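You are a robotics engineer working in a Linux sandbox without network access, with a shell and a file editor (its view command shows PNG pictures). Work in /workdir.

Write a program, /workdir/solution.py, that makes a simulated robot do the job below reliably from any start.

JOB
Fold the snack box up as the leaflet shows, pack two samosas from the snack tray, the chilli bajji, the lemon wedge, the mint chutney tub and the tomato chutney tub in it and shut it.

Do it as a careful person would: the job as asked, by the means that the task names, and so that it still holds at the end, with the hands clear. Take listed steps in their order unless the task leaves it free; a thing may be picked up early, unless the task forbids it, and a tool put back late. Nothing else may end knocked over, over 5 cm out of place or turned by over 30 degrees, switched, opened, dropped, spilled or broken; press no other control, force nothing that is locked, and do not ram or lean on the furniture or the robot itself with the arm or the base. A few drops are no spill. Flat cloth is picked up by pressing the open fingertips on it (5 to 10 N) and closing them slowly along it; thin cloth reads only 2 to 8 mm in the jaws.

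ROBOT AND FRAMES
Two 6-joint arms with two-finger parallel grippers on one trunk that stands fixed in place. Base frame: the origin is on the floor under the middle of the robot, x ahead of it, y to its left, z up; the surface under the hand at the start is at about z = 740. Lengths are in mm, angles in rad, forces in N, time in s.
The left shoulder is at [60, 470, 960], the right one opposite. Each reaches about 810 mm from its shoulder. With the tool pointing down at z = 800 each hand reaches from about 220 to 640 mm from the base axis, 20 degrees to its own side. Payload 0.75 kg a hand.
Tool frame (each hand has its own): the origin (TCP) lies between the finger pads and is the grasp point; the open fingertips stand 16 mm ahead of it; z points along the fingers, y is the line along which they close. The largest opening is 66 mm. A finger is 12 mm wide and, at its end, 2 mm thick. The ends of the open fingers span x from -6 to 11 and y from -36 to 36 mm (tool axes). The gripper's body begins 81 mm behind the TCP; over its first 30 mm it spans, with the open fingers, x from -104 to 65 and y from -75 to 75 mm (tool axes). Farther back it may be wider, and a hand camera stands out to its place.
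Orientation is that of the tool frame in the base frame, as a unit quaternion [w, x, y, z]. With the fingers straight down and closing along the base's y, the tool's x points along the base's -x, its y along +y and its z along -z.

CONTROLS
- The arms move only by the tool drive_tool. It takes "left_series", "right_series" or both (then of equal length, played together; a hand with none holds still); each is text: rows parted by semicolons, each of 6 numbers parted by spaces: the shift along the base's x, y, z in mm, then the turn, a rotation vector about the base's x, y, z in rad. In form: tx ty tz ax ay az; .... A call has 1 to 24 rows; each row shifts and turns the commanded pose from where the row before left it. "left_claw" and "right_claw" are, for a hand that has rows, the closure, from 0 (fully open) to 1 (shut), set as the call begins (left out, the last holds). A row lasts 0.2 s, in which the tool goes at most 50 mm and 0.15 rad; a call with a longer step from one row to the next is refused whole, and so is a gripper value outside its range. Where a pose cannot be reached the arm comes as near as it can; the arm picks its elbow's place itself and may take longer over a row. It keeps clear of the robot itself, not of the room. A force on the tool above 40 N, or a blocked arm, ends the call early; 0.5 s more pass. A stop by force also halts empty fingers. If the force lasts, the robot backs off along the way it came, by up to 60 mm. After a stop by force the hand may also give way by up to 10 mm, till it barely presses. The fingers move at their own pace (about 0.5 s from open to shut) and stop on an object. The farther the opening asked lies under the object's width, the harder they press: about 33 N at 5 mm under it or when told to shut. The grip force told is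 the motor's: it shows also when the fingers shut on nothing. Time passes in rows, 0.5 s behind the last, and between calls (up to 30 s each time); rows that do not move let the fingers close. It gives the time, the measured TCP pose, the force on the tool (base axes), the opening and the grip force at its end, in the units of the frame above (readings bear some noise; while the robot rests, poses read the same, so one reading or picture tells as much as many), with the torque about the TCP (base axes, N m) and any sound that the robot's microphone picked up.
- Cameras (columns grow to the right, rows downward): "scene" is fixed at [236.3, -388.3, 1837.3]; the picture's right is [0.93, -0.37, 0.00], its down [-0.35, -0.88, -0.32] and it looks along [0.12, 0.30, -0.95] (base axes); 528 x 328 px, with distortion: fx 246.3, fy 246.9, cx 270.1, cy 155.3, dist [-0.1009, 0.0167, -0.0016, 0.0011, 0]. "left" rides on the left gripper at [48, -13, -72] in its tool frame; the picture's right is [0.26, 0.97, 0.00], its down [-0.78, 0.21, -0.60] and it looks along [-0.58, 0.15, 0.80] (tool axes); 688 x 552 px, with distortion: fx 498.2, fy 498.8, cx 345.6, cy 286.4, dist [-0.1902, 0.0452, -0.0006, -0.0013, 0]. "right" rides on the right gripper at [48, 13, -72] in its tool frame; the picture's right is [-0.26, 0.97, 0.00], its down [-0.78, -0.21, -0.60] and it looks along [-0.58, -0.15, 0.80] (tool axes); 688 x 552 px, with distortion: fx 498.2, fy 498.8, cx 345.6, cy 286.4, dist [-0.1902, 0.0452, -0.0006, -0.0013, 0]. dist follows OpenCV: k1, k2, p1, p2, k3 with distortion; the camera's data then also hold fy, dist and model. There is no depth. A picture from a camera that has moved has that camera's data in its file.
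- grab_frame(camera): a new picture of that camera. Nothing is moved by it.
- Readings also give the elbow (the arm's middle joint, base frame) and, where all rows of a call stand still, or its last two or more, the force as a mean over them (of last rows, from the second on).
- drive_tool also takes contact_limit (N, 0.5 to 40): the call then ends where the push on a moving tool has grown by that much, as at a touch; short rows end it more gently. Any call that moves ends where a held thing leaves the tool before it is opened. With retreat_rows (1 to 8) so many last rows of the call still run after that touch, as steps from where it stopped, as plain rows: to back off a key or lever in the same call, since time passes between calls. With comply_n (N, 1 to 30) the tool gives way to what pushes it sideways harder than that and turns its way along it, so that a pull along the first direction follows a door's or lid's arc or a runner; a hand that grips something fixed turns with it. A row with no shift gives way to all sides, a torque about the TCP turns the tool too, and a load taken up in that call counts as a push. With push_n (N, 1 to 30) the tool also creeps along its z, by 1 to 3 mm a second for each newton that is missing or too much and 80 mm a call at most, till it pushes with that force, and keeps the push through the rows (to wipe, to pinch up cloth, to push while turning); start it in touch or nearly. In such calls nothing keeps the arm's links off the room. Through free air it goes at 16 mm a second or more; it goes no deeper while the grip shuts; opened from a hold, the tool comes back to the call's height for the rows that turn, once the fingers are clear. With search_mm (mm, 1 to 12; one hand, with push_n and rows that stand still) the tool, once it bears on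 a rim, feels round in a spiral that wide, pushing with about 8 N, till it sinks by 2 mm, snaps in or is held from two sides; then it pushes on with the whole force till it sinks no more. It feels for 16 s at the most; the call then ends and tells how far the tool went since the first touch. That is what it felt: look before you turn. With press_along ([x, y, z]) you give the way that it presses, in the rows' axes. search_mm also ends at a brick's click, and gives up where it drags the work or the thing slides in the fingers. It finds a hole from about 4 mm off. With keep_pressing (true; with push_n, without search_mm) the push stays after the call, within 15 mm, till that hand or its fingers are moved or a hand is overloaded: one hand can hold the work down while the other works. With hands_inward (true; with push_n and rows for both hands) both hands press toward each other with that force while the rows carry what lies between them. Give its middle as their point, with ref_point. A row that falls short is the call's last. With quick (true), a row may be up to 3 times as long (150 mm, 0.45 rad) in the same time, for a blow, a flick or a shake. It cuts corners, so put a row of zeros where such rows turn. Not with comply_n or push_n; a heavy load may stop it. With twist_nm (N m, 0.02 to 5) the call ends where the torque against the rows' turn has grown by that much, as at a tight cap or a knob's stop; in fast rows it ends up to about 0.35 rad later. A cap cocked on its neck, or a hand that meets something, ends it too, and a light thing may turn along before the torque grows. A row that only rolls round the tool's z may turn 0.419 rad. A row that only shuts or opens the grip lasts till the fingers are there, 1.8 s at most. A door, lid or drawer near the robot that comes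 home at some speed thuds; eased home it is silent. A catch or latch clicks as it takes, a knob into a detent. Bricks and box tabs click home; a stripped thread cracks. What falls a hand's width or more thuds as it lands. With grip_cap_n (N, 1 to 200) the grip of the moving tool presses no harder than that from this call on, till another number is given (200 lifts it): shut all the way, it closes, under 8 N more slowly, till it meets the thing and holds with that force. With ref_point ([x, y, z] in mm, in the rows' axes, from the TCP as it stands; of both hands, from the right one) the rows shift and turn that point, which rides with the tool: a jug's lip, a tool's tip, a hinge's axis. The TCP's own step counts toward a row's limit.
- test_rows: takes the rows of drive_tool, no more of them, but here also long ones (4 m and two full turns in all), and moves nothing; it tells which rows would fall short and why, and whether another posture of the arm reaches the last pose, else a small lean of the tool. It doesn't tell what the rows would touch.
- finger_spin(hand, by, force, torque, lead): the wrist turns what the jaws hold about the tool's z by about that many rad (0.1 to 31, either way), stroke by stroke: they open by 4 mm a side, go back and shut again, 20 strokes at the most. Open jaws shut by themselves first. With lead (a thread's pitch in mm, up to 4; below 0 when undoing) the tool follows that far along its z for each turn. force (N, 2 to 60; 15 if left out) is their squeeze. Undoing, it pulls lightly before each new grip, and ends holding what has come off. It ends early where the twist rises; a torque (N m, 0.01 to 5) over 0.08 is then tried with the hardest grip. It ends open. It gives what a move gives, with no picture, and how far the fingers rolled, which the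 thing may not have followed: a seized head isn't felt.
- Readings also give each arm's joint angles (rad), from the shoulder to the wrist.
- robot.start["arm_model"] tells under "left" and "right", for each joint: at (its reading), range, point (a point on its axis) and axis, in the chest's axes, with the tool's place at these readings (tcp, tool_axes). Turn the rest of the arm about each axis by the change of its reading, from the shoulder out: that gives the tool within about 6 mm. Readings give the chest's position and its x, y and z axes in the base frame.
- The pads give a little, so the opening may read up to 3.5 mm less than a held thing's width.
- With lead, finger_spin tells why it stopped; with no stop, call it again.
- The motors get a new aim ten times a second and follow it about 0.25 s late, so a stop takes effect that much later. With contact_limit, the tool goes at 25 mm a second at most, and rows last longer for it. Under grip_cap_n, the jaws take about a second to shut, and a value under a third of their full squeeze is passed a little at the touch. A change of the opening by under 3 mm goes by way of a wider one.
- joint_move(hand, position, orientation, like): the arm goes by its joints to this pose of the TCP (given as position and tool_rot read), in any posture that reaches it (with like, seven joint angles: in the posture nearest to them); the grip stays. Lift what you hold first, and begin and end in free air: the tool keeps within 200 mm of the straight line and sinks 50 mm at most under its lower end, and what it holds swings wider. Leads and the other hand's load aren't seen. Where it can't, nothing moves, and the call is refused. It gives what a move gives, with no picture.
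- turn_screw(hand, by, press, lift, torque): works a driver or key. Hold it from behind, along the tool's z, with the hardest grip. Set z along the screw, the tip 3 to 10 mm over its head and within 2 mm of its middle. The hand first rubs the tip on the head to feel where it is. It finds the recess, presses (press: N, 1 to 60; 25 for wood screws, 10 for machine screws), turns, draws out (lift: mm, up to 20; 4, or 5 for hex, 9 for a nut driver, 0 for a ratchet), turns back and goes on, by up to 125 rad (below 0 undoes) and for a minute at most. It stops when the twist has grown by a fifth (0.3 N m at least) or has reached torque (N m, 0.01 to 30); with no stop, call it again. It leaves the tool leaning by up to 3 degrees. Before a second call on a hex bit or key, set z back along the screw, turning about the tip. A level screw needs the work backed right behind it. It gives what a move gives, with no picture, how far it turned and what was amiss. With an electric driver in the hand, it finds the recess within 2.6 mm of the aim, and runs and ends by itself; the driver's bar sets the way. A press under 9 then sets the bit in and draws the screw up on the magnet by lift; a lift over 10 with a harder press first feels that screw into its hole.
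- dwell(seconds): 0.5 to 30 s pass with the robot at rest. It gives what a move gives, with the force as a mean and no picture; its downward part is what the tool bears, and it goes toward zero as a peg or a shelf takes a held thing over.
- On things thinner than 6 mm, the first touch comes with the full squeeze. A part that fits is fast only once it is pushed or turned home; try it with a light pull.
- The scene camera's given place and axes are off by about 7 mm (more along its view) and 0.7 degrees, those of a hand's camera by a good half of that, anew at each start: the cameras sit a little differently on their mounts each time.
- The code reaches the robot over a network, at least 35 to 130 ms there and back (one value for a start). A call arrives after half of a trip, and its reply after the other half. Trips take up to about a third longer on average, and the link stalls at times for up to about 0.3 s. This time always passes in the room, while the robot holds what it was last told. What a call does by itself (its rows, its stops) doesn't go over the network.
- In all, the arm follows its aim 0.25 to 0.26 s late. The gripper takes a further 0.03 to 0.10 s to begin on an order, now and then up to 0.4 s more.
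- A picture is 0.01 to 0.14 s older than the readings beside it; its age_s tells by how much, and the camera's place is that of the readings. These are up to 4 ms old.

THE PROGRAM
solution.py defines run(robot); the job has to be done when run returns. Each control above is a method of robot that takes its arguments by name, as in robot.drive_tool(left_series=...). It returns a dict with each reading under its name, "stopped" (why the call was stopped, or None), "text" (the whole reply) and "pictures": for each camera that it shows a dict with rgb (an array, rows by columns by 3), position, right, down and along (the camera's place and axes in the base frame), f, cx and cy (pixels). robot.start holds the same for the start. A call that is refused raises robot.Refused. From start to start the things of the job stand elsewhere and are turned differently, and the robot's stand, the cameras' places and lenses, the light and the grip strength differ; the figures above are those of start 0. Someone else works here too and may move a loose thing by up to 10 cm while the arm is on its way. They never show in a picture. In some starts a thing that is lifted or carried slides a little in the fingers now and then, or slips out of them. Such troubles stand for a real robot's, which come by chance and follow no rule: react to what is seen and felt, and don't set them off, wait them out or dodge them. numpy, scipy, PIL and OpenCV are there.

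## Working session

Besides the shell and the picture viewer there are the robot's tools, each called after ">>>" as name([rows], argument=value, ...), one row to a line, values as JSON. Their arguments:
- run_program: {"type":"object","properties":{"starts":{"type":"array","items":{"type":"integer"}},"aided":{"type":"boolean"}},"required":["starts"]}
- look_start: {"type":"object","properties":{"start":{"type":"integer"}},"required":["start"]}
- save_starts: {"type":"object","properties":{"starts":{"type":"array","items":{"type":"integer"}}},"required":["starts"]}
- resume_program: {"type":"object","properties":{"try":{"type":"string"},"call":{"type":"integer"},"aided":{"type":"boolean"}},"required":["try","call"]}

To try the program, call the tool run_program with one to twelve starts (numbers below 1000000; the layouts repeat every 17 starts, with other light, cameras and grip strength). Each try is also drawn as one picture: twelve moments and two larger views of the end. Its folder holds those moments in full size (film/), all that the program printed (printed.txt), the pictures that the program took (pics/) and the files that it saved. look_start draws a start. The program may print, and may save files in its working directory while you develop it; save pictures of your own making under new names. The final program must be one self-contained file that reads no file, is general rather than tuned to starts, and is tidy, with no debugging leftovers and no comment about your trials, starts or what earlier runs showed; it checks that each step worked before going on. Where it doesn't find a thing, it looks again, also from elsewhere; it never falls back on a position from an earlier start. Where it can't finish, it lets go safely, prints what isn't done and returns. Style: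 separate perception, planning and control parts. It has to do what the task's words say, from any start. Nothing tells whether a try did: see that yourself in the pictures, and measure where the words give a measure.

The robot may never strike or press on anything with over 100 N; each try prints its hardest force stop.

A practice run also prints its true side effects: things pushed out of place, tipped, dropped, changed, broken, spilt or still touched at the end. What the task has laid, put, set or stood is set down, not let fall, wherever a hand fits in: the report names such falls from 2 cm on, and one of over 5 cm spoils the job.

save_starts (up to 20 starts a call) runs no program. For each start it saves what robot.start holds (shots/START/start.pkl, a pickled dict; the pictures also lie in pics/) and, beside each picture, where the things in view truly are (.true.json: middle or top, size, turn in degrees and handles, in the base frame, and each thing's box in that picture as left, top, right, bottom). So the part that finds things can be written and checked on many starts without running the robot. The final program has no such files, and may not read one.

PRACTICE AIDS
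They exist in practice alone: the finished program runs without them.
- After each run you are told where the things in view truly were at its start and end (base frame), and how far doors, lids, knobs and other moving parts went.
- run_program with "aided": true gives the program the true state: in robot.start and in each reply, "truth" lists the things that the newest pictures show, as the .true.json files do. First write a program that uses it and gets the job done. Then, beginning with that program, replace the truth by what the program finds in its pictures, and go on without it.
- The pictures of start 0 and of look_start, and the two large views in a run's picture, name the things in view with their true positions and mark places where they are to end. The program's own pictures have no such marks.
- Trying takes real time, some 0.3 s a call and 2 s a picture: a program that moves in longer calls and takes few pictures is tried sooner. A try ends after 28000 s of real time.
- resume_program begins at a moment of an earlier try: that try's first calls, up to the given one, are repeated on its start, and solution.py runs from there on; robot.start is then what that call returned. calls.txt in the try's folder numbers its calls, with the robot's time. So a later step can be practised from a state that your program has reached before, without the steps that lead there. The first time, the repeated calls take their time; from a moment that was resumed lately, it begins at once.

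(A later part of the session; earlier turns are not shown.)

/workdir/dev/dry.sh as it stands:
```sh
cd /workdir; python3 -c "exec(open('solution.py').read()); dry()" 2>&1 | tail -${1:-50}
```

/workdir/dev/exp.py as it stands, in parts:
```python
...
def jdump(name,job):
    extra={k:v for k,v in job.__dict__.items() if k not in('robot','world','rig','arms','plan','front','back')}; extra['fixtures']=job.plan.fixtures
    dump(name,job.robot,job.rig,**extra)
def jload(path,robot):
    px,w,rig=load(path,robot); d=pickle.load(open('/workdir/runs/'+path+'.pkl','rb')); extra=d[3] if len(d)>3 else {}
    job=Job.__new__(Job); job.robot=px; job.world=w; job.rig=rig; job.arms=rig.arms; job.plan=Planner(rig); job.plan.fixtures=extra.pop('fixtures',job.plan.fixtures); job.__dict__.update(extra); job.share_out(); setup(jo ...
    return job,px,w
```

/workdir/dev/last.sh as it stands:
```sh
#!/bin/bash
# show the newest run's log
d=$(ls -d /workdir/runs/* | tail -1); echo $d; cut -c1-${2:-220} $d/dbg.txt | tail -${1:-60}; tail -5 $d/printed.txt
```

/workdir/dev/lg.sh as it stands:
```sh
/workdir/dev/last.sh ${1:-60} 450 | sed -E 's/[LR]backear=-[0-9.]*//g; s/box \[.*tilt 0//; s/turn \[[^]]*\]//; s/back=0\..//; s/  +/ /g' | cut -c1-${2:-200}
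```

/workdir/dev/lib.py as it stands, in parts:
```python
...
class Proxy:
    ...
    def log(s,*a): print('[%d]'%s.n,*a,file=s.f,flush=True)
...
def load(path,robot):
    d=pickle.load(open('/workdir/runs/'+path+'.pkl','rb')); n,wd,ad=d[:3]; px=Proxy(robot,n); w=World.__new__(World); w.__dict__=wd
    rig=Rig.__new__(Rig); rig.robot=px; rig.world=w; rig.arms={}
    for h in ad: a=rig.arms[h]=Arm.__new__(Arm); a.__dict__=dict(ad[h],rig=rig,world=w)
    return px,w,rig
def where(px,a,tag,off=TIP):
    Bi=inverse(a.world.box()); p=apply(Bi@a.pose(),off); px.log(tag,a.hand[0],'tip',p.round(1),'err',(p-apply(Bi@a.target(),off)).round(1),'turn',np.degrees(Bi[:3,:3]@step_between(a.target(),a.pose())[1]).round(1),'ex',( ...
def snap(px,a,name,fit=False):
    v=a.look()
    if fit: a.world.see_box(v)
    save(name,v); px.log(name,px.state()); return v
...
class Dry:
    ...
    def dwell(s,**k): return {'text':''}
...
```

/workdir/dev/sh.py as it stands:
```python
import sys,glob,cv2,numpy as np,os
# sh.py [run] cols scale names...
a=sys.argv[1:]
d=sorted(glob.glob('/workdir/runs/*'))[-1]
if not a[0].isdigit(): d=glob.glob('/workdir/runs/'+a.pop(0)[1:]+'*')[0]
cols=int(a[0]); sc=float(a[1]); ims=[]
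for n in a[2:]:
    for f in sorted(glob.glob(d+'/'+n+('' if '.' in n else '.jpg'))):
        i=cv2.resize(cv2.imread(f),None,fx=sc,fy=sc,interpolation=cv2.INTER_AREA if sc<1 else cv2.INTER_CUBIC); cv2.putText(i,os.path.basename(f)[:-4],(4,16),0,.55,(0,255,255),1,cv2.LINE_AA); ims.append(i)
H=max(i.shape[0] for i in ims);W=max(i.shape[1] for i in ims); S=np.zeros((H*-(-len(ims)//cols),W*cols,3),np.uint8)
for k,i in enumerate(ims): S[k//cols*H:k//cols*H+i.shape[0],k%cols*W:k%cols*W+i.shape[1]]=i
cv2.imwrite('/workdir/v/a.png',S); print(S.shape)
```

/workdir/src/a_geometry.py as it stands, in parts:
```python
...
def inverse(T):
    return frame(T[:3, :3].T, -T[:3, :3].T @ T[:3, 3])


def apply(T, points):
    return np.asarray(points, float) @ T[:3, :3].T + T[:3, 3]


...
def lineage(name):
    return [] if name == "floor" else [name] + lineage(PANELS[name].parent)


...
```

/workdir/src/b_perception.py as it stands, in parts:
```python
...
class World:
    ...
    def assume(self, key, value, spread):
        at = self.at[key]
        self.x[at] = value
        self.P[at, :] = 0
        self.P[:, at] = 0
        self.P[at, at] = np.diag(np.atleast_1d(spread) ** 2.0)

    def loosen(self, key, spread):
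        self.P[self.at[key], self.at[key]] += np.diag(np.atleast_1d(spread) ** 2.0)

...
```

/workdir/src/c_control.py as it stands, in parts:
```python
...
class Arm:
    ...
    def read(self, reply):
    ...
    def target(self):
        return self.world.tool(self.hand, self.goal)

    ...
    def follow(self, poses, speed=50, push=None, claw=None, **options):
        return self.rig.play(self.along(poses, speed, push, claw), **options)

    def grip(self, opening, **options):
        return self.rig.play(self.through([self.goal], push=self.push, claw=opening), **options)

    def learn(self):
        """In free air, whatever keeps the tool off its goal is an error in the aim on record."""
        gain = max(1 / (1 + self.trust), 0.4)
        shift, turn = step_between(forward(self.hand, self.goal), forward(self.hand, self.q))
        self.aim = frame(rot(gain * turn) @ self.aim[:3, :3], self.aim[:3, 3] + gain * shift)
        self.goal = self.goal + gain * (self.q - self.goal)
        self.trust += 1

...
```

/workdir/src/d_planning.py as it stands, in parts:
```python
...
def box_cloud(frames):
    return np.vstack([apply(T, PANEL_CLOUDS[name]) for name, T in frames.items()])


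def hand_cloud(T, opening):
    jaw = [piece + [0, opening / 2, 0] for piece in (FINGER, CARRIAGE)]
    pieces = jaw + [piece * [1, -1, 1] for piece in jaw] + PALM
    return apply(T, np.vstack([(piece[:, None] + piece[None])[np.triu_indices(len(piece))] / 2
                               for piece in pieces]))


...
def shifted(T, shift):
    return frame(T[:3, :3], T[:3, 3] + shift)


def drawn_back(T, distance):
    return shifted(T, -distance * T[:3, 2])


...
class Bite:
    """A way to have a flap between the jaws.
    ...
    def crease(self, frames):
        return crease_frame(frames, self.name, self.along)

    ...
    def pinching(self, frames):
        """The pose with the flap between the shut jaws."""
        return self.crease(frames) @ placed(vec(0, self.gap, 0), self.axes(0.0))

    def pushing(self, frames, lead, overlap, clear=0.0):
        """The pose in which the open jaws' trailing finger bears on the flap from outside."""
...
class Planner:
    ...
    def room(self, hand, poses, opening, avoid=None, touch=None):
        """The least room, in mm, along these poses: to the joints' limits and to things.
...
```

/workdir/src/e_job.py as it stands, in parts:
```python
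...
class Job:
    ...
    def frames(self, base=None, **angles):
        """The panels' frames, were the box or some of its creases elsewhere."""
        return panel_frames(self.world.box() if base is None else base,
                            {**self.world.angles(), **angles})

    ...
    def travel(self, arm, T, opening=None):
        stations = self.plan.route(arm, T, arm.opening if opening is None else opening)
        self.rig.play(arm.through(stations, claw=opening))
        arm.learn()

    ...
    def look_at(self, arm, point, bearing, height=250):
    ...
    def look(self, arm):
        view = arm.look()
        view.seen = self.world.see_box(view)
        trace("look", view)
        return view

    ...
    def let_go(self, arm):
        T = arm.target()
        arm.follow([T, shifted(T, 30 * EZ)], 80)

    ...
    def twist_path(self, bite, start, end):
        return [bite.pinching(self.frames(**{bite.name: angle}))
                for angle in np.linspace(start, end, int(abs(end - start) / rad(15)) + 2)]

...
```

>>> resume_program(try="033_start8", call=293, aided=true)

```text
start 8: the program ran to its end; ended at 743 s after 31 calls; force stops 0; side effects: snack box is still touched; picture: runs/034_start8/film.png
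truly, at the start (base frame, mm): snack box middle [422.0, 31.0, 741.0], turned 177.0 degrees; samosa middle [569.0, 425.0, 762.0], turned 92.0 degrees; snack box inside top [422.0, 29.0, 743.0], turned 177.0 degrees; samosa middle [505.0, 446.0, 762.0], turned 152.0 degrees; chilli bajji middle [412.0, 405.0, 756.0], turned -178.0 degrees; lemon wedge middle [405.0, 462.0, 755.0], turned -168.0 degrees; mint chutney tub middle [642.0, -427.0, 755.0], turned 151.0 degrees; tomato chutney tub middle [315.0, -388.0, 755.0], turned 179.0 degrees; snack box right back ear middle [295.0, -83.0, 741.0], turned to 0.0 degrees (shut 90.0, open 0.0); snack box back wall middle [415.0, -90.0, 741.0], turned to -0.0 degrees (shut 90.0, open 0.0); snack box right lid wing middle [298.0, -203.0, 741.0], turned to 0.0 degrees (shut 90.0, open 0.0); snack box lid middle [409.0, -205.0, 741.0], turned to 0.0 degrees (shut 90.0, open 0.0); snack box right side middle [301.0, 37.0, 741.0], turned to 0.0 degrees (shut 90.0, open 0.0); snack box left back ear middle [536.0, -96.0, 741.0], turned to 0.0 degrees (shut 90.0, open 0.0); snack box left lid wing middle [520.0, -214.0, 741.0], turned to 0.0 degrees (shut 90.0, open 0.0); snack box left side middle [542.0, 24.0, 741.0], turned to 0.0 degrees (shut 90.0, open 0.0)
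truly, at the end (base frame, mm): snack box middle [385.0, 32.0, 741.0], turned 178.0 degrees; samosa middle [569.0, 425.0, 762.0], turned 92.0 degrees; snack box inside top [385.0, 31.0, 743.0], turned 178.0 degrees; samosa middle [505.0, 446.0, 762.0], turned 152.0 degrees; chilli bajji middle [412.0, 405.0, 756.0], turned -178.0 degrees; lemon wedge middle [405.0, 462.0, 755.0], turned -168.0 degrees; mint chutney tub middle [642.0, -427.0, 755.0], turned 151.0 degrees; tomato chutney tub middle [315.0, -388.0, 755.0], turned 179.0 degrees; snack box left front ear middle [456.0, 123.0, 766.0], turned to 89.6 degrees (shut 90.0, open 0.0); snack box inner wall middle [388.0, 122.0, 766.0], turned to 89.1 degrees (shut 90.0, open 0.0); snack box front wall middle [389.0, 129.0, 766.0], turned to 89.4 degrees (shut 90.0, open 0.0); snack box wall top middle [389.0, 126.0, 790.0], turned to 90.0 degrees (shut 90.0, open 0.0); snack box left side middle [482.0, 29.0, 766.0], turned to 89.2 degrees (shut 90.0, open 0.0); snack box right front ear middle [321.0, 128.0, 766.0], turned to 89.6 degrees (shut 90.0, open 0.0); snack box right side middle [288.0, 36.0, 766.0], turned to 89.2 degrees (shut 90.0, open 0.0); snack box left back ear middle [451.0, -66.0, 766.0], turned to 85.3 degrees (shut 90.0, open 0.0)
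truly, parts that move: snack box right back ear turns from 90 (shut) to 0 (open) degrees: 0 at the start, -6.5 to 144.8 on the way, 85.5 at the end; snack box back wall turns from 90 (shut) to 0 (open) degrees: -0 at the start, -0 to 0.3 on the way, 0 at the end; snack box right lid wing turns from 90 (shut) to 0 (open) degrees: 0 at the start, 0 to 0 on the way, -0 at the end; snack box lid turns from 90 (shut) to 0 (open) degrees: 0 at the start, -0.2 to 0 on the way, -0.2 at the end; snack box right side turns from 90 (shut) to 0 (open) degrees: 0 at the start, 0 to 89.3 on the way, 89.2 at the end; snack box left back ear turns from 90 (shut) to 0 (open) degrees: 0 at the start, -0.5 to 144.3 on the way, 85.3 at the end; snack box left lid wing turns from 90 (shut) to 0 (open) degrees: 0 at the start, 0 to 0.8 on the way, 0.8 at the end; snack box left side turns from 90 (shut) to 0 (open) degrees: 0 at the start, 0 to 89.5 on the way, 89.2 at the end
```

```bash
cd /workdir; dev/lg.sh 30 330; python3 dev/sh.py 3 0.6 '[0-9]*'
```

```text
/workdir/runs/034_start8
[297] look right 297 [87 84] err [-2.2 -0.2] -0.1 | front=90.2 top=89.6 inner=89.5 side+=88.0 frontear+=90.2 backear+=-6.0 side-=87.1 frontear-=90.1 | | walltop=90.1 inner=89.0 front=89.4 Lfrontear=89.6 Lside=89.2 Rfrontear=89.6 Rside=89.2 lid=-0.2
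[299] hold l tip [ 47.5 -39.8 2.3] err [ 2.5 0.2 -1.6] ex [ 0.5 1.2 -18.2] w 0.0 sq 25.2
[305] turned r tip [-63.5 77.7 32.5] err [ 2.8 -1. 0.1] ex [-2.7 1.2 1.8] w 1.6 sq 32.8
[306] look right 306 0.0 err [-3.2 -1.2] -0.1 | front=90.2 top=89.6 inner=89.5 side+=88.0 frontear+=90.2 backear+=-6.0 side-=87.1 frontear-=90.1 | | Rbackear=144.7 inner=89.1 front=89.4 walltop=90.1 Rside=89.1 Lside=89.2 
[311] look right 311 [36 35] err [-3. -1.3] -0.3 | front=90.2 top=89.6 inner=89.5 side+=87.9 frontear+=90.2 backear+=86.4 side-=87.2 frontear-=90.1 | | inner=89.1 front=89.4 Rbackear=85.5 walltop=90.1 Lside=89.2 Rside=89.2
[316] turned r tip [-63. -75.4 30.5] err [ 3.3 3.8 -2.2] ex [-3.9 2.1 3.8] w 2.0 sq 33.1
[317] look right 317 0.0 err [-3. -1.3] -0.3 | front=90.2 top=89.6 inner=89.5 side+=87.9 frontear+=90.2 backear+=86.4 side-=87.2 frontear-=90.1 | | Lbackear=143.8 inner=89.1 front=89.4 walltop=90.1 Lside=89.4 Rside=89.2 Rbackear=85.5
[322] look right 322 [8 7] err [-3. -1.3] -0.3 | front=90.2 top=89.6 inner=89.5 side+=87.9 frontear+=90.2 backear+=86.4 side-=87.2 frontear-=90.1 backear-=86.4 | | inner=89.1 Lbackear=85.3 front=89.4 walltop=90.0 Lside=89.1 Rside=89.2 Rbackear=85.5
[324] look right 324 [108 108] err [-4. -0.5] -0.4 | front=90.4 top=89.5 inner=89.3 side+=87.8 frontear+=90.2 backear+=84.2 side-=87.2 frontear-=90.1 backear-=83.1 | | Lfrontear=89.6 inner=89.1 front=89.4 walltop=90.0 Lside=89.2 Rfrontear=89.6 Rside=89.2 Lbackear=85.3
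[324] checkpoint bears
(662, 1239, 3)
```

View /workdir/v/a.png

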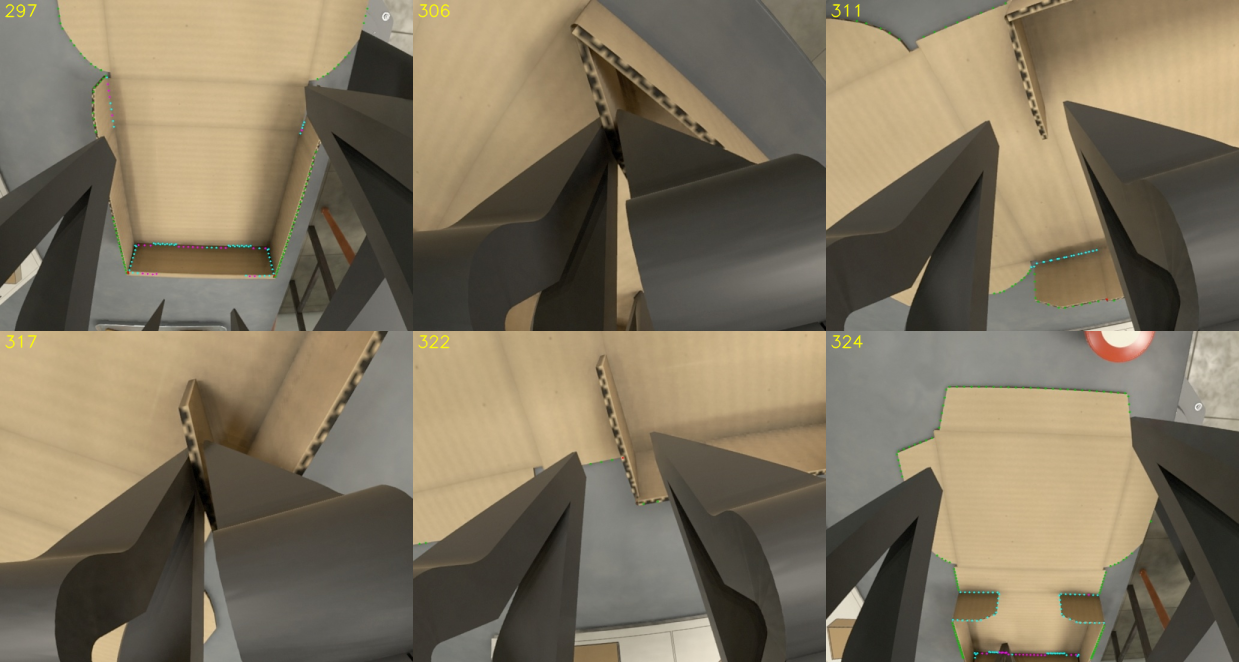

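```bash
cd /workdir; cat > solution.py <<'E'
exec(open('/workdir/dev/exp.py').read())
RAISE=[(3,0,0,35,12,0,0),(17,14,3,20,12,.5,2),(36,12,3,10,12,.5,1.5),(60,10,2,5,12,0,1),(90,9,2,0,12,0,1),(93,13,3,0,12,0,2)]
def run(robot):
    job,px,w=jload('034_start8/bears',robot); L,R=job.arms['left'],job.arms['right']
    job.let_go(L); B=w.box(); Rb=B[:3,:3]
    def path(bite,steps):
        P,F=[],[]
        for b,l,f,lean,ov,grab,force in steps:
            fr=job.frames(back=rad(b),lid=rad(l),flap=rad(f)); P.append(bite.pushing(fr,rad(90-b-l-f-lean),ov)); F.append(bite.crease(fr)[:3,:3]@[0,-grab,force])
        return P,F
    steps=[np.array(a)*(1-u)+np.array(b)*u for a,b in zip(RAISE,RAISE[1:]) for u in (0,.5)]+[RAISE[-1]]
    al=20*PANELS['flap'].axis[1]
    bite=max((Bite('flap',al,0.,s,f) for s in rad([0,15,-15]) for f in (1,-1)),key=lambda b:min(25,job.plan.room('right',path(b,steps)[0],OPEN))/(1+b.slant**2))
    P,F=path(bite,steps); px.log(bite.slant,bite.flip,job.plan.room('right',P,OPEN))
    job.travel(R,shifted(P[0],Rb@[-25,0,30]),OPEN); job.look(R); P,F=path(bite,steps)
    R.follow([shifted(P[0],Rb@[-20,0,2])]); R.learn()
    avoid=np.vstack([hand_cloud(T,OPEN) for T in P]+[box_cloud({k:v for k,v in job.frames(back=rad(93),lid=rad(13)).items() if 'lid' in lineage(k)})])
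    a=PANELS['side+'].axis[0]
    cand=[Bite('side+',x*a,0.,s,f,20) for x in (-40,-25,-10) for s in rad([0,20,-20,35,-35]) for f in (1,-1)]
    sc=lambda b:min(job.plan.room('left',[drawn_back(b.pinching(job.frames()),45),b.pinching(job.frames())],10,avoid),20)-.2*b.along*a-5*abs(b.slant)
    hb=max(cand,key=sc); px.log(hb.along*a,hb.slant,hb.flip,sc(hb)); T=hb.pinching(job.frames())
    job.travel(L,drawn_back(T,45),30); L.follow([T],70); L.grip(0)
    L.follow([shifted(T,35*EZ)],50); snap(px,R,'a0'); snap(px,L,'a1')
    R.follow([shifted(P[0],1*EZ)],40); snap(px,R,'a2'); where(px,R,'under')
    L.follow([shifted(T,3*EZ),T],50,push=[np.zeros(3),-15*EZ]); snap(px,R,'a3'); jdump('under',job)
    for k in range(2,len(P),2):
        R.follow(P[k-1:k+1],80,push=F[k-1:k+1]); where(px,R,str(steps[k][:3])); snap(px,R,'b%d'%k)
    px.dwell(seconds=7); jdump('raised',job)
    p,f=path(bite,[(80,5,1,0,12,0,0),(62,0,0,0,12,0,0),(45,0,0,0,12,0,0)]); R.follow(p,80,push=f); snap(px,R,'c'); R.follow([shifted(p[-1],Rb@[-25,0,45])]); snap(px,R,'d')
    w.assume('back',rad(52),rad(5)); w.assume('lid',0,rad(2)); job.look(R); jdump('float',job)
E
dev/dry.sh 60 | cut -c1-170 | grep -v '^line.* 0 q' | tail -30
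```

```text
line 5 l rows 8 q [0.82 0.66 1.54 0.01 0.62 1.01] body 154 low 3   
-0.2617993877991494 1 7.215736555349583
line 15 r rows 17 q [ 0.13  0.19  2.56  1.6   0.5  -1.3 ] body 70 low 33   
line 16 r rows 2 q [ 0.15  0.32  2.56  1.83  0.52 -1.54] body 70 low 5   
-25.0 -0.3490658503988659 -1 20.04594650792207
line 22 l rows 12 q [1.05 0.47 1.8  0.29 0.5  2.34] body 46 low 29   
line 22 l rows 3 q [1.06 0.6  1.75 0.31 0.43 2.32] body 19 low 19   
line 23 l rows 3 q [1.06 0.52 1.74 0.27 0.51 2.37] body 19 low 20   
line 24 r rows 2 q [ 0.24  0.33  2.54  1.91  0.49 -1.54] body 70 low 4   
line 25 l rows 8 q [1.06 0.6  1.75 0.31 0.43 2.32] body 19 low 20   
line 27 r rows 11 q [ 0.55 -0.07  2.34  0.28  0.44  0.36] body 70 low 4   
line 27 r rows 5 q [ 0.77 -0.03  2.03 -0.12  0.81  0.86] body 95 low 118   
line 27 r rows 6 q [ 0.95  0.17  1.58 -0.21  1.15  1.03] body 144 low 182   
line 27 r rows 8 q [ 1.11  0.69  0.71 -0.26  1.6   1.09] body 165 low 238   
line 27 r rows 2 q [ 1.13  0.94  0.25 -0.27  1.8   1.06] body 168 low 250   
line 29 r rows 18 q [ 0.83  0.04  1.96 -0.26  0.94  0.96] body 143 low 178   
line 29 r rows 5 q [ 0.78 -0.07  1.93 -0.24  1.07  0.87] body 143 low 178   
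```

```bash
cd /workdir; sed -i 's/^RAISE=.*/RAISE=[(3,0,0,35,12,0,0),(17,14,3,22,12,.5,2),(36,12,3,16,12,.5,1.5),(60,10,2,16,14,0,1),(90,9,2,25,16,0,1),(93,13,3,25,16,0,2)]/' solution.py; dev/dry.sh 60 | cut -c1-170 | grep '<<\|rror\|line 27'
```

```text
line 27 r rows 7 q [0.42 0.05 2.17 0.47 0.77 0.1 ] body 97 low 5   
line 27 r rows 5 q [0.6  0.04 1.92 0.24 0.99 0.49] body 110 low 119   
line 27 r rows 6 q [0.78 0.17 1.56 0.18 1.18 0.74] body 148 low 183   
line 27 r rows 7 q [0.91 0.43 1.16 0.25 1.17 0.87] body 167 low 238   
line 27 r rows 1 q [0.95 0.52 1.03 0.23 1.2  0.92] body 170 low 247   
```

>>> resume_program(try="034_start8", call=324, aided=true)

```text
start 8: the program ran to its end; ended at 795 s after 30 calls; force stops 0; side effects: snack box right side is still touched; picture: runs/035_start8/film.png
truly, at the start (base frame, mm): snack box middle [422.0, 31.0, 741.0], turned 177.0 degrees; samosa middle [569.0, 425.0, 762.0], turned 92.0 degrees; snack box inside top [422.0, 29.0, 743.0], turned 177.0 degrees; samosa middle [505.0, 446.0, 762.0], turned 152.0 degrees; chilli bajji middle [412.0, 405.0, 756.0], turned -178.0 degrees; lemon wedge middle [405.0, 462.0, 755.0], turned -168.0 degrees; mint chutney tub middle [642.0, -427.0, 755.0], turned 151.0 degrees; tomato chutney tub middle [315.0, -388.0, 755.0], turned 179.0 degrees; snack box right back ear middle [295.0, -83.0, 741.0], turned to 0.0 degrees (shut 90.0, open 0.0); snack box back wall middle [415.0, -90.0, 741.0], turned to -0.0 degrees (shut 90.0, open 0.0); snack box right lid wing middle [298.0, -203.0, 741.0], turned to 0.0 degrees (shut 90.0, open 0.0); snack box lid middle [409.0, -205.0, 741.0], turned to 0.0 degrees (shut 90.0, open 0.0); snack box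 right side middle [301.0, 37.0, 741.0], turned to 0.0 degrees (shut 90.0, open 0.0); snack box left back ear middle [536.0, -96.0, 741.0], turned to 0.0 degrees (shut 90.0, open 0.0); snack box left lid wing middle [520.0, -214.0, 741.0], turned to 0.0 degrees (shut 90.0, open 0.0); snack box left side middle [542.0, 24.0, 741.0], turned to 0.0 degrees (shut 90.0, open 0.0)
truly, at the end (base frame, mm): snack box middle [382.0, 34.0, 743.0], turned 178.0 degrees; samosa middle [569.0, 425.0, 762.0], turned 92.0 degrees; snack box inside top [382.0, 32.0, 745.0], turned 178.0 degrees; samosa middle [505.0, 446.0, 762.0], turned 152.0 degrees; chilli bajji middle [412.0, 405.0, 756.0], turned -178.0 degrees; lemon wedge middle [405.0, 462.0, 755.0], turned -168.0 degrees; mint chutney tub middle [642.0, -427.0, 755.0], turned 151.0 degrees; tomato chutney tub middle [302.0, -393.0, 755.0], turned 176.0 degrees; snack box right side middle [285.0, 38.0, 766.0], turned to 89.1 degrees (shut 90.0, open 0.0); snack box lid flap middle [367.0, -247.0, 913.0], turned to 1.5 degrees (shut 90.0, open 0.0); snack box right back ear middle [308.0, -59.0, 766.0], turned to 85.6 degrees (shut 90.0, open 0.0); snack box right front ear middle [318.0, 130.0, 766.0], turned to 89.6 degrees (shut 90.0, open 0.0); snack box back wall middle [377.0, -81.0, 758.0], turned to 39.6 degrees (shut 90.0, open 0.0); snack box inner wall middle [385.0, 123.0, 768.0], turned to 89.2 degrees (shut 90.0, open 0.0); snack box wall top middle [385.0, 127.0, 791.0], turned to 90.0 degrees (shut 90.0, open 0.0); snack box front wall middle [386.0, 130.0, 767.0], turned to 89.4 degrees (shut 90.0, open 0.0)
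truly, parts that move: snack box right back ear turns from 90 (shut) to 0 (open) degrees: 0 at the start, -6.5 to 144.8 on the way, 85.6 at the end; snack box back wall turns from 90 (shut) to 0 (open) degrees: -0 at the start, -2 to 90.5 on the way, 39.6 at the end; snack box right lid wing turns from 90 (shut) to 0 (open) degrees: 0 at the start, 0 to 0.1 on the way, 0.1 at the end; snack box lid turns from 90 (shut) to 0 (open) degrees: 0 at the start, -1 to 14.5 on the way, 4 at the end; snack box right side turns from 90 (shut) to 0 (open) degrees: 0 at the start, 0 to 89.3 on the way, 89.1 at the end; snack box left back ear turns from 90 (shut) to 0 (open) degrees: 0 at the start, -0.5 to 144.3 on the way, 85.2 at the end; snack box left lid wing turns from 90 (shut) to 0 (open) degrees: 0 at the start, 0 to 0.8 on the way, 0.8 at the end; snack box left side turns from 90 (shut) to 0 (open) degrees: 0 at the start, 0 to 89.5 on the way, 89.2 at the end
```

```bash
cd /workdir; sed -i 's/s\/\[LR\]backear=-\[0-9.\]\*\/\/g;/s\/[LR]frontear=89..\/\/g; s\/ (front|inner|walltop|[LR]side)=(89|90)\\..\/\/g; s\/ (front|top|inner|side.|frontear.)=(8[789]|9[01])\\..\/\/g;/' dev/lg.sh; cat dev/lg.sh; dev/lg.sh 40 200; python3 dev/sh.py 4 0.5 'a*' 'b*' c d
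```

```text
/workdir/dev/last.sh ${1:-60} 450 | sed -E 's/[LR]frontear=89..//g; s/ (front|inner|walltop|[LR]side)=(89|90)\..//g; s/ (front|top|inner|side.|frontear.)=(8[789]|9[01])\..//g; s/box \[.*tilt 0//; s/turn \[[^]]*\]//; s/back=0\..//; s/  +/ /g' | cut -c1-${2:-200}
/workdir/runs/035_start8
[325] 0.0 1 44.09812741484528
[327] look right 327 [50 50] err [-4.1 0.7] -0.4 | backear+=84.3 backear-=83.1 | | lidflap=0.3 Lbackear=85.2
[328] -25.0 -0.3490658503988659 -1 20.359680669678955
[333] a0 box [384.0, 33.0, 775.0] 178.0 tilt 1 | lidflap=0.3 Rbackear=85.5 lid=-1.0 back=-2.0
[334] a1 box [384.0, 32.0, 775.0] 178.0 tilt 1 | lidflap=0.3 Rbackear=85.5 lid=-1.0 back=-2.0
[336] a2 box [384.0, 32.0, 776.0] 178.0 tilt 1 | lidflap=0.3 Rbackear=85.5 lid=-1.0 
[336] under r tip [-331.6 20.9 24.9] err [ 0. 0.9 -0.1] ex [ 0.7 -1.1 -0.5] w 65.7 sq 0.0
[338] a3 box [382.0, 34.0, 744.0] 178.0 tilt 1 | lidflap=0.3 Rbackear=85.5 lid=1.6
[338] checkpoint under
[339] [17. 14. 3.] r tip [-294.7 20. 132.5] err [ 1.9 -0. 0.4] ex [ 0.5 -0.1 -0.3] w 65.8 sq 0.3
[340] b2 box [382.0, 34.0, 743.0] 178.0 tilt 1 | lidflap=1.7 Rbackear=85.5 lid=14.2 back=16.9
[341] [36. 12. 3.] r tip [-245. 21. 193.3] err [2.6 1. 0.2] ex [-0.6 0.6 1.2] w 65.8 sq 0.1
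[342] b4 box [382.0, 34.0, 743.0] 178.0 tilt 1 | lidflap=1.8 Rbackear=85.5 lid=14.5 back=34.1
[343] [60 10 2] r tip [-159. 20.8 247.4] err [ 1.7 0.8 -0.1] ex [0. 0.2 0.9] w 65.8 sq 0.3
[344] b6 box [382.0, 34.0, 743.0] 178.0 tilt 1 | lidflap=1.9 Rbackear=86.9 lid=13.8 back=56.7
[345] [90 9 2] r tip [-33.9 20.9 267.2] err [ 1.2 0.9 -0. ] ex [ 0.9 -0.3 -0.4] w 65.8 sq 0.7
[346] b8 box [382.0, 34.0, 743.0] 178.0 tilt 1 | lidflap=1.9 Rbackear=89.4 back=87.8
[347] (93, 13, 3) r tip [ -5.6 22.3 261. ] err [ 2. 2.3 -0.6] ex [0.4 0.2 0.1] w 65.8 sq 0.1
[348] b10 box [382.0, 34.0, 743.0] 178.0 tilt 1 | lidflap=1.9 Rbackear=90.0 back=90.5
[349] checkpoint raised
[351] c box [382.0, 34.0, 743.0] 178.0 tilt 1 | lidflap=1.5 Rbackear=85.6 lid=4.0 back=41.1
[353] d box [382.0, 34.0, 743.0] 178.0 tilt 1 | lidflap=1.5 Rbackear=85.6 back=39.6
[354] look right 354 [42 5] err [-6. -3.4] -0.4 | back=50.5 backear+=84.3 backear-=83.2 | box [382.0, 34.0, 743.0] 178.0 tilt 1 | lidflap=1.5 Rbackear=85.6 back=39.6
[354] checkpoint float
(828, 1376, 3)
```

View /workdir/v/a.png

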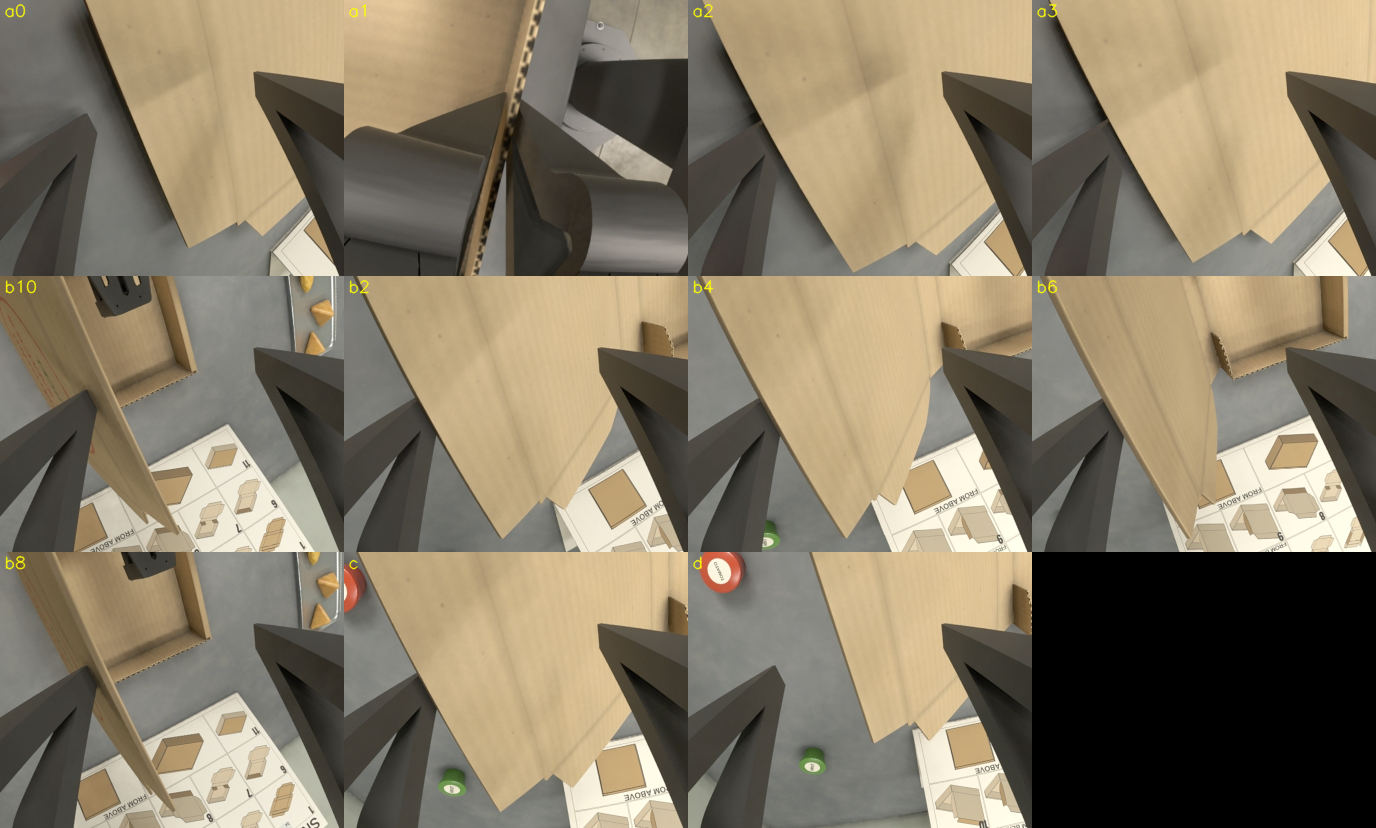

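```bash
cd /workdir; cat dev/w1.py; python3 - <<'E'
exec(open('/workdir/dev/exp.py').read())
for n in ('wing+','wing-','flap','lid','side+','side-'): p=PANELS[n]; print(n,p.pivot,p.axis,p.out)
import json
for k in range(17):
    t=json.load(open('/workdir/shots/%d/pics/000_scene.true.json'%k))['things']
    print(k,[(x['name'][:6],x['centre'][:2],x.get('yaw')) for x in t if 'leaf' in x['name'] or 'tub' in x['name'] or 'tray' in x['name']])
E
```

```text
exec(open('/workdir/dev/exp.py').read()); os.chdir('/tmp')
job,px,w=jload('033_start8/front',Dry())
for n in CREASES: w.assume(n,rad({'back':53,'lid':0,'flap':0,'wing+':0,'wing-':0}.get(n,90)),.01)
dense=lambda o:np.c_[(lambda g:g[inside_polygon(g,o)])(np.mgrid[-370:200:3,-150:150:3].reshape(2,-1).T.astype(float))]
D={n:np.c_[dense(PANELS[n].outline),np.full(len(dense(PANELS[n].outline)),CARD/2)] for n in ('lid','flap','wing+','wing-')}
def clear(b,ang,others):
    F=job.frames(**{b.name:rad(ang)}); T=b.pinching(F); pts=np.vstack([apply(F[n],D[n]) for n in others]); f,r=hand_distances(T,3,pts); return f.min()-1.45,r.min()-1.45
for wing in ('wing+',):
    p=PANELS[wing]; s=-np.sign(p.axis[0]); print(p.pivot,p.axis)
    for ang in (140,150):
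      res=[]
      for X,gap,sl,fl in product((-285,-292,-298,-303),(18,22,26,30,33),(50,60,70,80,90),(1,-1)):
        b=Bite(wing,(X-p.pivot[0])*p.axis[0],0,0,fl,gap)
        for sg in (1,-1):
            b.slant=sg*rad(sl)
            if (inverse(job.frames()['lid'])@b.pinching(job.frames()))[0,2]>0: break
        res.append((*np.round(clear(b,ang,['lid','flap']),1),X,gap,sl*sg,fl))
      for g in (18,22,26,30,33): print(ang,sorted([r for r in res if r[3]==g],key=lambda r:-min(r[:2]))[:2])
wing+ [-236.3    92.1     1.45] [ 1.  0. -0.] [-0.  1. -0.]
wing- [-236.3   -92.1     1.45] [-1.  0.  0.] [ 0. -1.  0.]
flap [-327.9     0.      1.45] [-0.  1.  0.] [-1. -0.  0.]
lid [-144.8     0.      1.45] [-0.  1.  0.] [-1. -0.  0.]
side+ [ 0.   96.6   1.45] [ 1.  0. -0.] [-0.  1. -0.]
side- [  0.   -96.6    1.45] [-1.  0.  0.] [ 0. -1.  0.]
0 [('mint c', [421.0, -384.0], 104.0), ('tomato', [470.0, -486.0], 14.0), ('snack ', [438.0, 395.0], -34.0)]
1 [('mint c', [467.0, -361.0], 55.0), ('tomato', [414.0, -472.0], 47.0), ('snack ', [415.0, 479.0], 118.0)]
2 [('mint c', [380.0, -489.0], -46.0), ('tomato', [504.0, -466.0], -18.0)]
3 [('mint c', [241.0, -328.0], 162.0), ('tomato', [362.0, -452.0], -133.0), ('snack ', [344.0, 352.0], -159.0)]
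4 [('mint c', [533.0, -470.0], -131.0), ('tomato', [537.0, -384.0], -121.0)]
5 [('mint c', [377.0, -496.0], -133.0), ('tomato', [276.0, -292.0], 101.0), ('snack ', [552.0, 388.0], 27.0)]
6 [('mint c', [263.0, -388.0], -67.0), ('tomato', [377.0, -389.0], -102.0), ('snack ', [421.0, 369.0], -100.0)]
7 [('mint c', [627.0, -444.0], 63.0), ('tomato', [336.0, -577.0], -10.0), ('snack ', [462.0, 322.0], -28.0)]
8 [('mint c', [642.0, -427.0], 151.0), ('tomato', [315.0, -388.0], 179.0)]
9 [('mint c', [549.0, -372.0], -14.0), ('tomato', [376.0, -478.0], -30.0), ('snack ', [380.0, 337.0], 172.0)]
10 [('mint c', [360.0, -512.0], -71.0), ('tomato', [368.0, -385.0], 74.0)]
11 [('mint c', [418.0, -469.0], 57.0), ('tomato', [658.0, -376.0], -22.0), ('snack ', [472.0, 407.0], 45.0)]
12 [('mint c', [535.0, -433.0], -118.0), ('tomato', [483.0, -553.0], -14.0)]
13 [('mint c', [566.0, -440.0], -9.0), ('tomato', [422.0, -486.0], 140.0)]
14 [('mint c', [395.0, -500.0], -27.0), ('tomato', [587.0, -502.0], -36.0)]
15 [('mint c', [353.0, -388.0], 40.0), ('tomato', [548.0, -442.0], -22.0), ('snack ', [466.0, 402.0], 102.0)]
16 [('mint c', [327.0, -348.0], -151.0), ('tomato', [338.0, -503.0], 9.0), ('snack ', [541.0, 404.0], -150.0)]
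```

```bash
cd /workdir; cat > solution.py <<'E'
exec(open('/workdir/dev/exp.py').read())
def run(robot):
    job,px,w=jload('035_start8/float',robot); L,R=job.arms['left'],job.arms['right']
    w.assume('back',rad(40),rad(3)); w.assume('lid',rad(4),rad(1.5)); w.loosen('box',[4,4,.01])
    job.look_at(R,apply(job.frames()['lid'],[-270,0,0]),rad(90),200)
    for wing in ('wing+','wing-'):
        p=PANELS[wing]; cand=[]
        for sl,fl in product((55,65),(1,-1)):
            b=Bite(wing,(-296-p.pivot[0])*p.axis[0],0.,rad(sl)*p.axis[0],fl,27)
            if (inverse(job.frames()['lid'])@b.pinching(job.frames()))[0,2]<0: b.slant*=-1
            P=job.twist_path(b,0,rad(160)); cand.append((job.plan.room('right',[drawn_back(P[0],35)]+P,0),sl,b))
        px.log([(round(c[0]),c[1],c[2].flip,c[2].slant) for c in cand]); b=max(cand,key=lambda c:min(c[0],20)-.1*c[1])[2]
        P=job.twist_path(b,0,rad(20)); job.travel(R,drawn_back(P[0],35),30); R.follow(P[:1],70); snap(px,R,wing+'0'); R.grip(0); a0=0
        for a in (20,40,70,110,140,155,165):
            R.follow(job.twist_path(b,rad(a0),rad(a)),120); a0=a; where(px,R,str(a)); snap(px,R,wing+'%03d'%a)
        px.dwell(seconds=7); R.follow(job.twist_path(b,rad(a0),rad(90)),120); R.grip(24); R.follow([drawn_back(R.target(),35)],90); snap(px,R,wing+'z'); w.assume(wing,rad(88),rad(6)); jdump(wing,job)
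E
dev/dry.sh 80 | cut -c1-170 | grep '<<\|rror\|^\[\|rouble'
```

```text
[(-100, 55, 1, np.float64(0.9599310885968813)), (14, 55, -1, np.float64(0.9599310885968813)), (-100, 65, 1, np.float64(1.1344640137963142)), (-100, 65, -1, np.float64(1.1
[(-100, 55, 1, np.float64(-0.9599310885968813)), (-100, 55, -1, np.float64(-0.9599310885968813)), (-100, 65, 1, np.float64(-1.1344640137963142)), (1, 65, -1, np.float64(-
```

>>> resume_program(try="035_start8", call=354, aided=true)

```text
start 8: the program ran to its end; ended at 884 s after 49 calls; force stops 0; side effects: snack box right side is still touched; picture: runs/036_start8/film.png
truly, at the start (base frame, mm): snack box middle [422.0, 31.0, 741.0], turned 177.0 degrees; samosa middle [569.0, 425.0, 762.0], turned 92.0 degrees; snack box inside top [422.0, 29.0, 743.0], turned 177.0 degrees; samosa middle [505.0, 446.0, 762.0], turned 152.0 degrees; chilli bajji middle [412.0, 405.0, 756.0], turned -178.0 degrees; lemon wedge middle [405.0, 462.0, 755.0], turned -168.0 degrees; mint chutney tub middle [642.0, -427.0, 755.0], turned 151.0 degrees; tomato chutney tub middle [315.0, -388.0, 755.0], turned 179.0 degrees; snack box right back ear middle [295.0, -83.0, 741.0], turned to 0.0 degrees (shut 90.0, open 0.0); snack box back wall middle [415.0, -90.0, 741.0], turned to -0.0 degrees (shut 90.0, open 0.0); snack box right lid wing middle [298.0, -203.0, 741.0], turned to 0.0 degrees (shut 90.0, open 0.0); snack box lid middle [409.0, -205.0, 741.0], turned to 0.0 degrees (shut 90.0, open 0.0); snack box right side middle [301.0, 37.0, 741.0], turned to 0.0 degrees (shut 90.0, open 0.0); snack box left back ear middle [536.0, -96.0, 741.0], turned to 0.0 degrees (shut 90.0, open 0.0); snack box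 left lid wing middle [520.0, -214.0, 741.0], turned to 0.0 degrees (shut 90.0, open 0.0); snack box left side middle [542.0, 24.0, 741.0], turned to 0.0 degrees (shut 90.0, open 0.0)
truly, at the end (base frame, mm): snack box middle [378.0, 36.0, 743.0], turned 179.0 degrees; samosa middle [569.0, 425.0, 762.0], turned 92.0 degrees; samosa middle [505.0, 446.0, 762.0], turned 152.0 degrees; chilli bajji middle [412.0, 405.0, 756.0], turned -178.0 degrees; lemon wedge middle [405.0, 462.0, 755.0], turned -168.0 degrees; tomato chutney tub middle [302.0, -393.0, 755.0], turned 176.0 degrees; snack box right side middle [281.0, 38.0, 766.0], turned to 90.0 degrees (shut 90.0, open 0.0); snack box right back ear middle [307.0, -58.0, 766.0], turned to 86.0 degrees (shut 90.0, open 0.0); snack box lid flap middle [371.0, -255.0, 901.0], turned to -2.8 degrees (shut 90.0, open 0.0); snack box left lid wing middle [466.0, -160.0, 850.0], turned to 87.8 degrees (shut 90.0, open 0.0); snack box back wall middle [376.0, -79.0, 758.0], turned to 38.8 degrees (shut 90.0, open 0.0); snack box inner wall middle [379.0, 126.0, 768.0], turned to 89.3 degrees (shut 90.0, open 0.0); snack box wall top middle [379.0, 130.0, 791.0], turned to 89.9 degrees (shut 90.0, open 0.0); snack box front wall middle [379.0, 133.0, 767.0], turned to 89.4 degrees (shut 90.0, open 0.0); snack box lid middle [374.0, -169.0, 831.0], turned to 0.5 degrees (shut 90.0, open 0.0); snack box left back ear middle [446.0, -60.0, 769.0], turned to 85.2 degrees (shut 90.0, open 0.0)
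truly, parts that move: snack box right back ear turns from 90 (shut) to 0 (open) degrees: 0 at the start, 0 to 90 on the way, 86 at the end; snack box back wall turns from 90 (shut) to 0 (open) degrees: -0 at the start, -0 to 90.5 on the way, 38.8 at the end; snack box right lid wing turns from 90 (shut) to 0 (open) degrees: 0 at the start, 0 to 154.1 on the way, 91.4 at the end; snack box lid turns from 90 (shut) to 0 (open) degrees: 0 at the start, -4.8 to 14.5 on the way, 0.5 at the end; snack box right side turns from 90 (shut) to 0 (open) degrees: 0 at the start, 0 to 90 on the way, 90 at the end; snack box left back ear turns from 90 (shut) to 0 (open) degrees: 0 at the start, 0 to 85.3 on the way, 85.2 at the end; snack box left lid wing turns from 90 (shut) to 0 (open) degrees: 0 at the start, -0.5 to 150.5 on the way, 87.8 at the end; snack box left side turns from 90 (shut) to 0 (open) degrees: 0 at the start, 0 to 89.2 on the way, 89.2 at the end
```

```bash
cd /workdir; dev/lg.sh 40 200 | sed -E 's/[LR]backear=[0-9.]*//g; s/box \[.*tilt//'; python3 dev/sh.py 5 0.4 'wing*'
```

```text
/workdir/runs/036_start8
[356] look right 356 [114 86] err [-3.9 1. ] 0.4 | back=39.7 lid=2.8 backear+=83.4 backear-=83.7 |  1 | lidflap=1.4  back=39.6 lid=3.8
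[356] [(-100, 55, 1, np.float64(0.9599310885968813)), (13, 55, -1, np.float64(0.9599310885968813)), (-100, 65, 1, np.float64(1.1344640137963142)), (-100, 65, -1, np.float64(1.1344640137963142))]
[359] wing+0  1 |  lidflap=1.4 back=39.6
[361] 20 r tip [-240.5 116.9 139.8] err [-1.7 -0.6 -1.6] ex [-7.2 4.8 3.3] w 2.0 sq 33.2
[362] wing+020 | Rlidwing=17.8  lidflap=1.4 back=41.2 lid=2.1
[363] 40 r tip [-234.4 112.7 146.2] err [-1.1 -0.1 -1.1] ex [-1.7 1.5 2.3] w 2.0 sq 32.7
[364] wing+040 | Rlidwing=37.7  lidflap=1.4 back=41.7 lid=1.5
[365] 70 r tip [-228. 101.9 152.3] err [-0.1 0.6 -0.9] ex [-2.1 1.3 2.4] w 2.0 sq 33.4
[366] wing+070 | Rlidwing=68.1  lidflap=1.4 lid=2.2 back=41.1
[367] 110 r tip [-227.7 84.3 152.5] err [ 0.2 1.4 -0.7] ex [-1.8 0.5 1.7] w 2.0 sq 32.6
[368] wing+110 | Rlidwing=108.4  lidflap=1.4 lid=3.3 back=39.7
[369] 140 r tip [-232.4 72.8 147.5] err [0.9 1.4 0.1] ex [-0.7 -0.4 1.3] w 2.0 sq 32.5
[370] wing+140 | Rlidwing=138.3 lidflap=-2.0  lid=4.5 back=38.8
[371] 155 r tip [-238.3 69.4 141.5] err [-1. 1.7 -1.5] ex [-0.4 -0.6 3.6] w 2.2 sq 32.7
[372] wing+155 | Rlidwing=151.0 lidflap=-38.0  lid=1.5 back=39.8
[373] 165 r tip [-243.4 68.8 135.9] err [-3.1 2.8 -3.8] ex [ 0.9 -1.8 5.5] w 3.4 sq 33.2
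[374] wing+165 | Rlidwing=154.1 lidflap=-37.5  lid=-3.6 back=41.8
[379] wing+z |  Rlidwing=91.4 lidflap=1.8 back=37.5
[379] checkpoint wing+
[379] [(-100, 55, 1, np.float64(-0.9599310885968813)), (-100, 55, -1, np.float64(-0.9599310885968813)), (-100, 65, 1, np.float64(-1.1344640137963142)), (4, 65, -1, np.float64(-1.1344640137963142))]
[383] wing-0 | Llidwing=0.7  lidflap=1.7 back=37.5 lid=0.3
[385] 20 r tip [-237.3 -117.6 142.9] err [ 1.5 -0.1 1.6] ex [-0.2 -0.2 -0.7] w 1.7 sq 33.3
[386] wing-020 | Llidwing=17.4  lidflap=1.7 back=40.7 lid=1.1
[387] 40 r tip [-232.2 -113.3 148.8] err [ 1.1 -0.5 1.4] ex [-0. 0. -1.8] w 1.7 sq 32.6
[388] wing-040 | Llidwing=36.9  lidflap=1.7 lid=1.3 back=40.4
[389] 70 r tip [-226.7 -102.5 154.6] err [ 1.2 -1.1 1.3] ex [ 0.8 -1.1 -3. ] w 1.7 sq 33.4
[390] wing-070 | Llidwing=67.4  lidflap=1.7 lid=1.8 back=40.3
[391] 110 r tip [-227.1 -84. 154.8] err [ 0.8 -1.2 1.6] ex [-0.3 0.3 -1.4] w 1.7 sq 33.4
[392] wing-110 | Llidwing=107.6  lidflap=1.7 lid=2.2 back=40.1
[393] 140 r tip [-233.8 -72.9 148.2] err [-0.5 -1.5 0.9] ex [ 0.2 0.3 -0.7] w 1.7 sq 33.2
[394] wing-140 | Llidwing=137.6 lidflap=-5.5  lid=2.5 back=39.5
[395] 155 r tip [-239.6 -70.4 143.1] err [-2.2 -2.8 0.2] ex [-0.2 1.5 -1.1] w 2.5 sq 32.8
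[396] wing-155  1 | Llidwing=148.4 lidflap=-16.1  lid=0.4 back=39.4
[397] 165 r tip [-244.7 -70.1 139.1] err [-4.4 -4.1 -0.6] ex [ 3.5 -1.9 -0.9] w 4.0 sq 32.8
[398] wing-165  3 | Llidwing=150.4 lidflap=-14.2  lid=-1.4 back=37.8
[403] wing-z  1 |  lidflap=-2.8 Llidwing=87.8 back=38.8
[403] checkpoint wing-
(884, 1375, 3)
```

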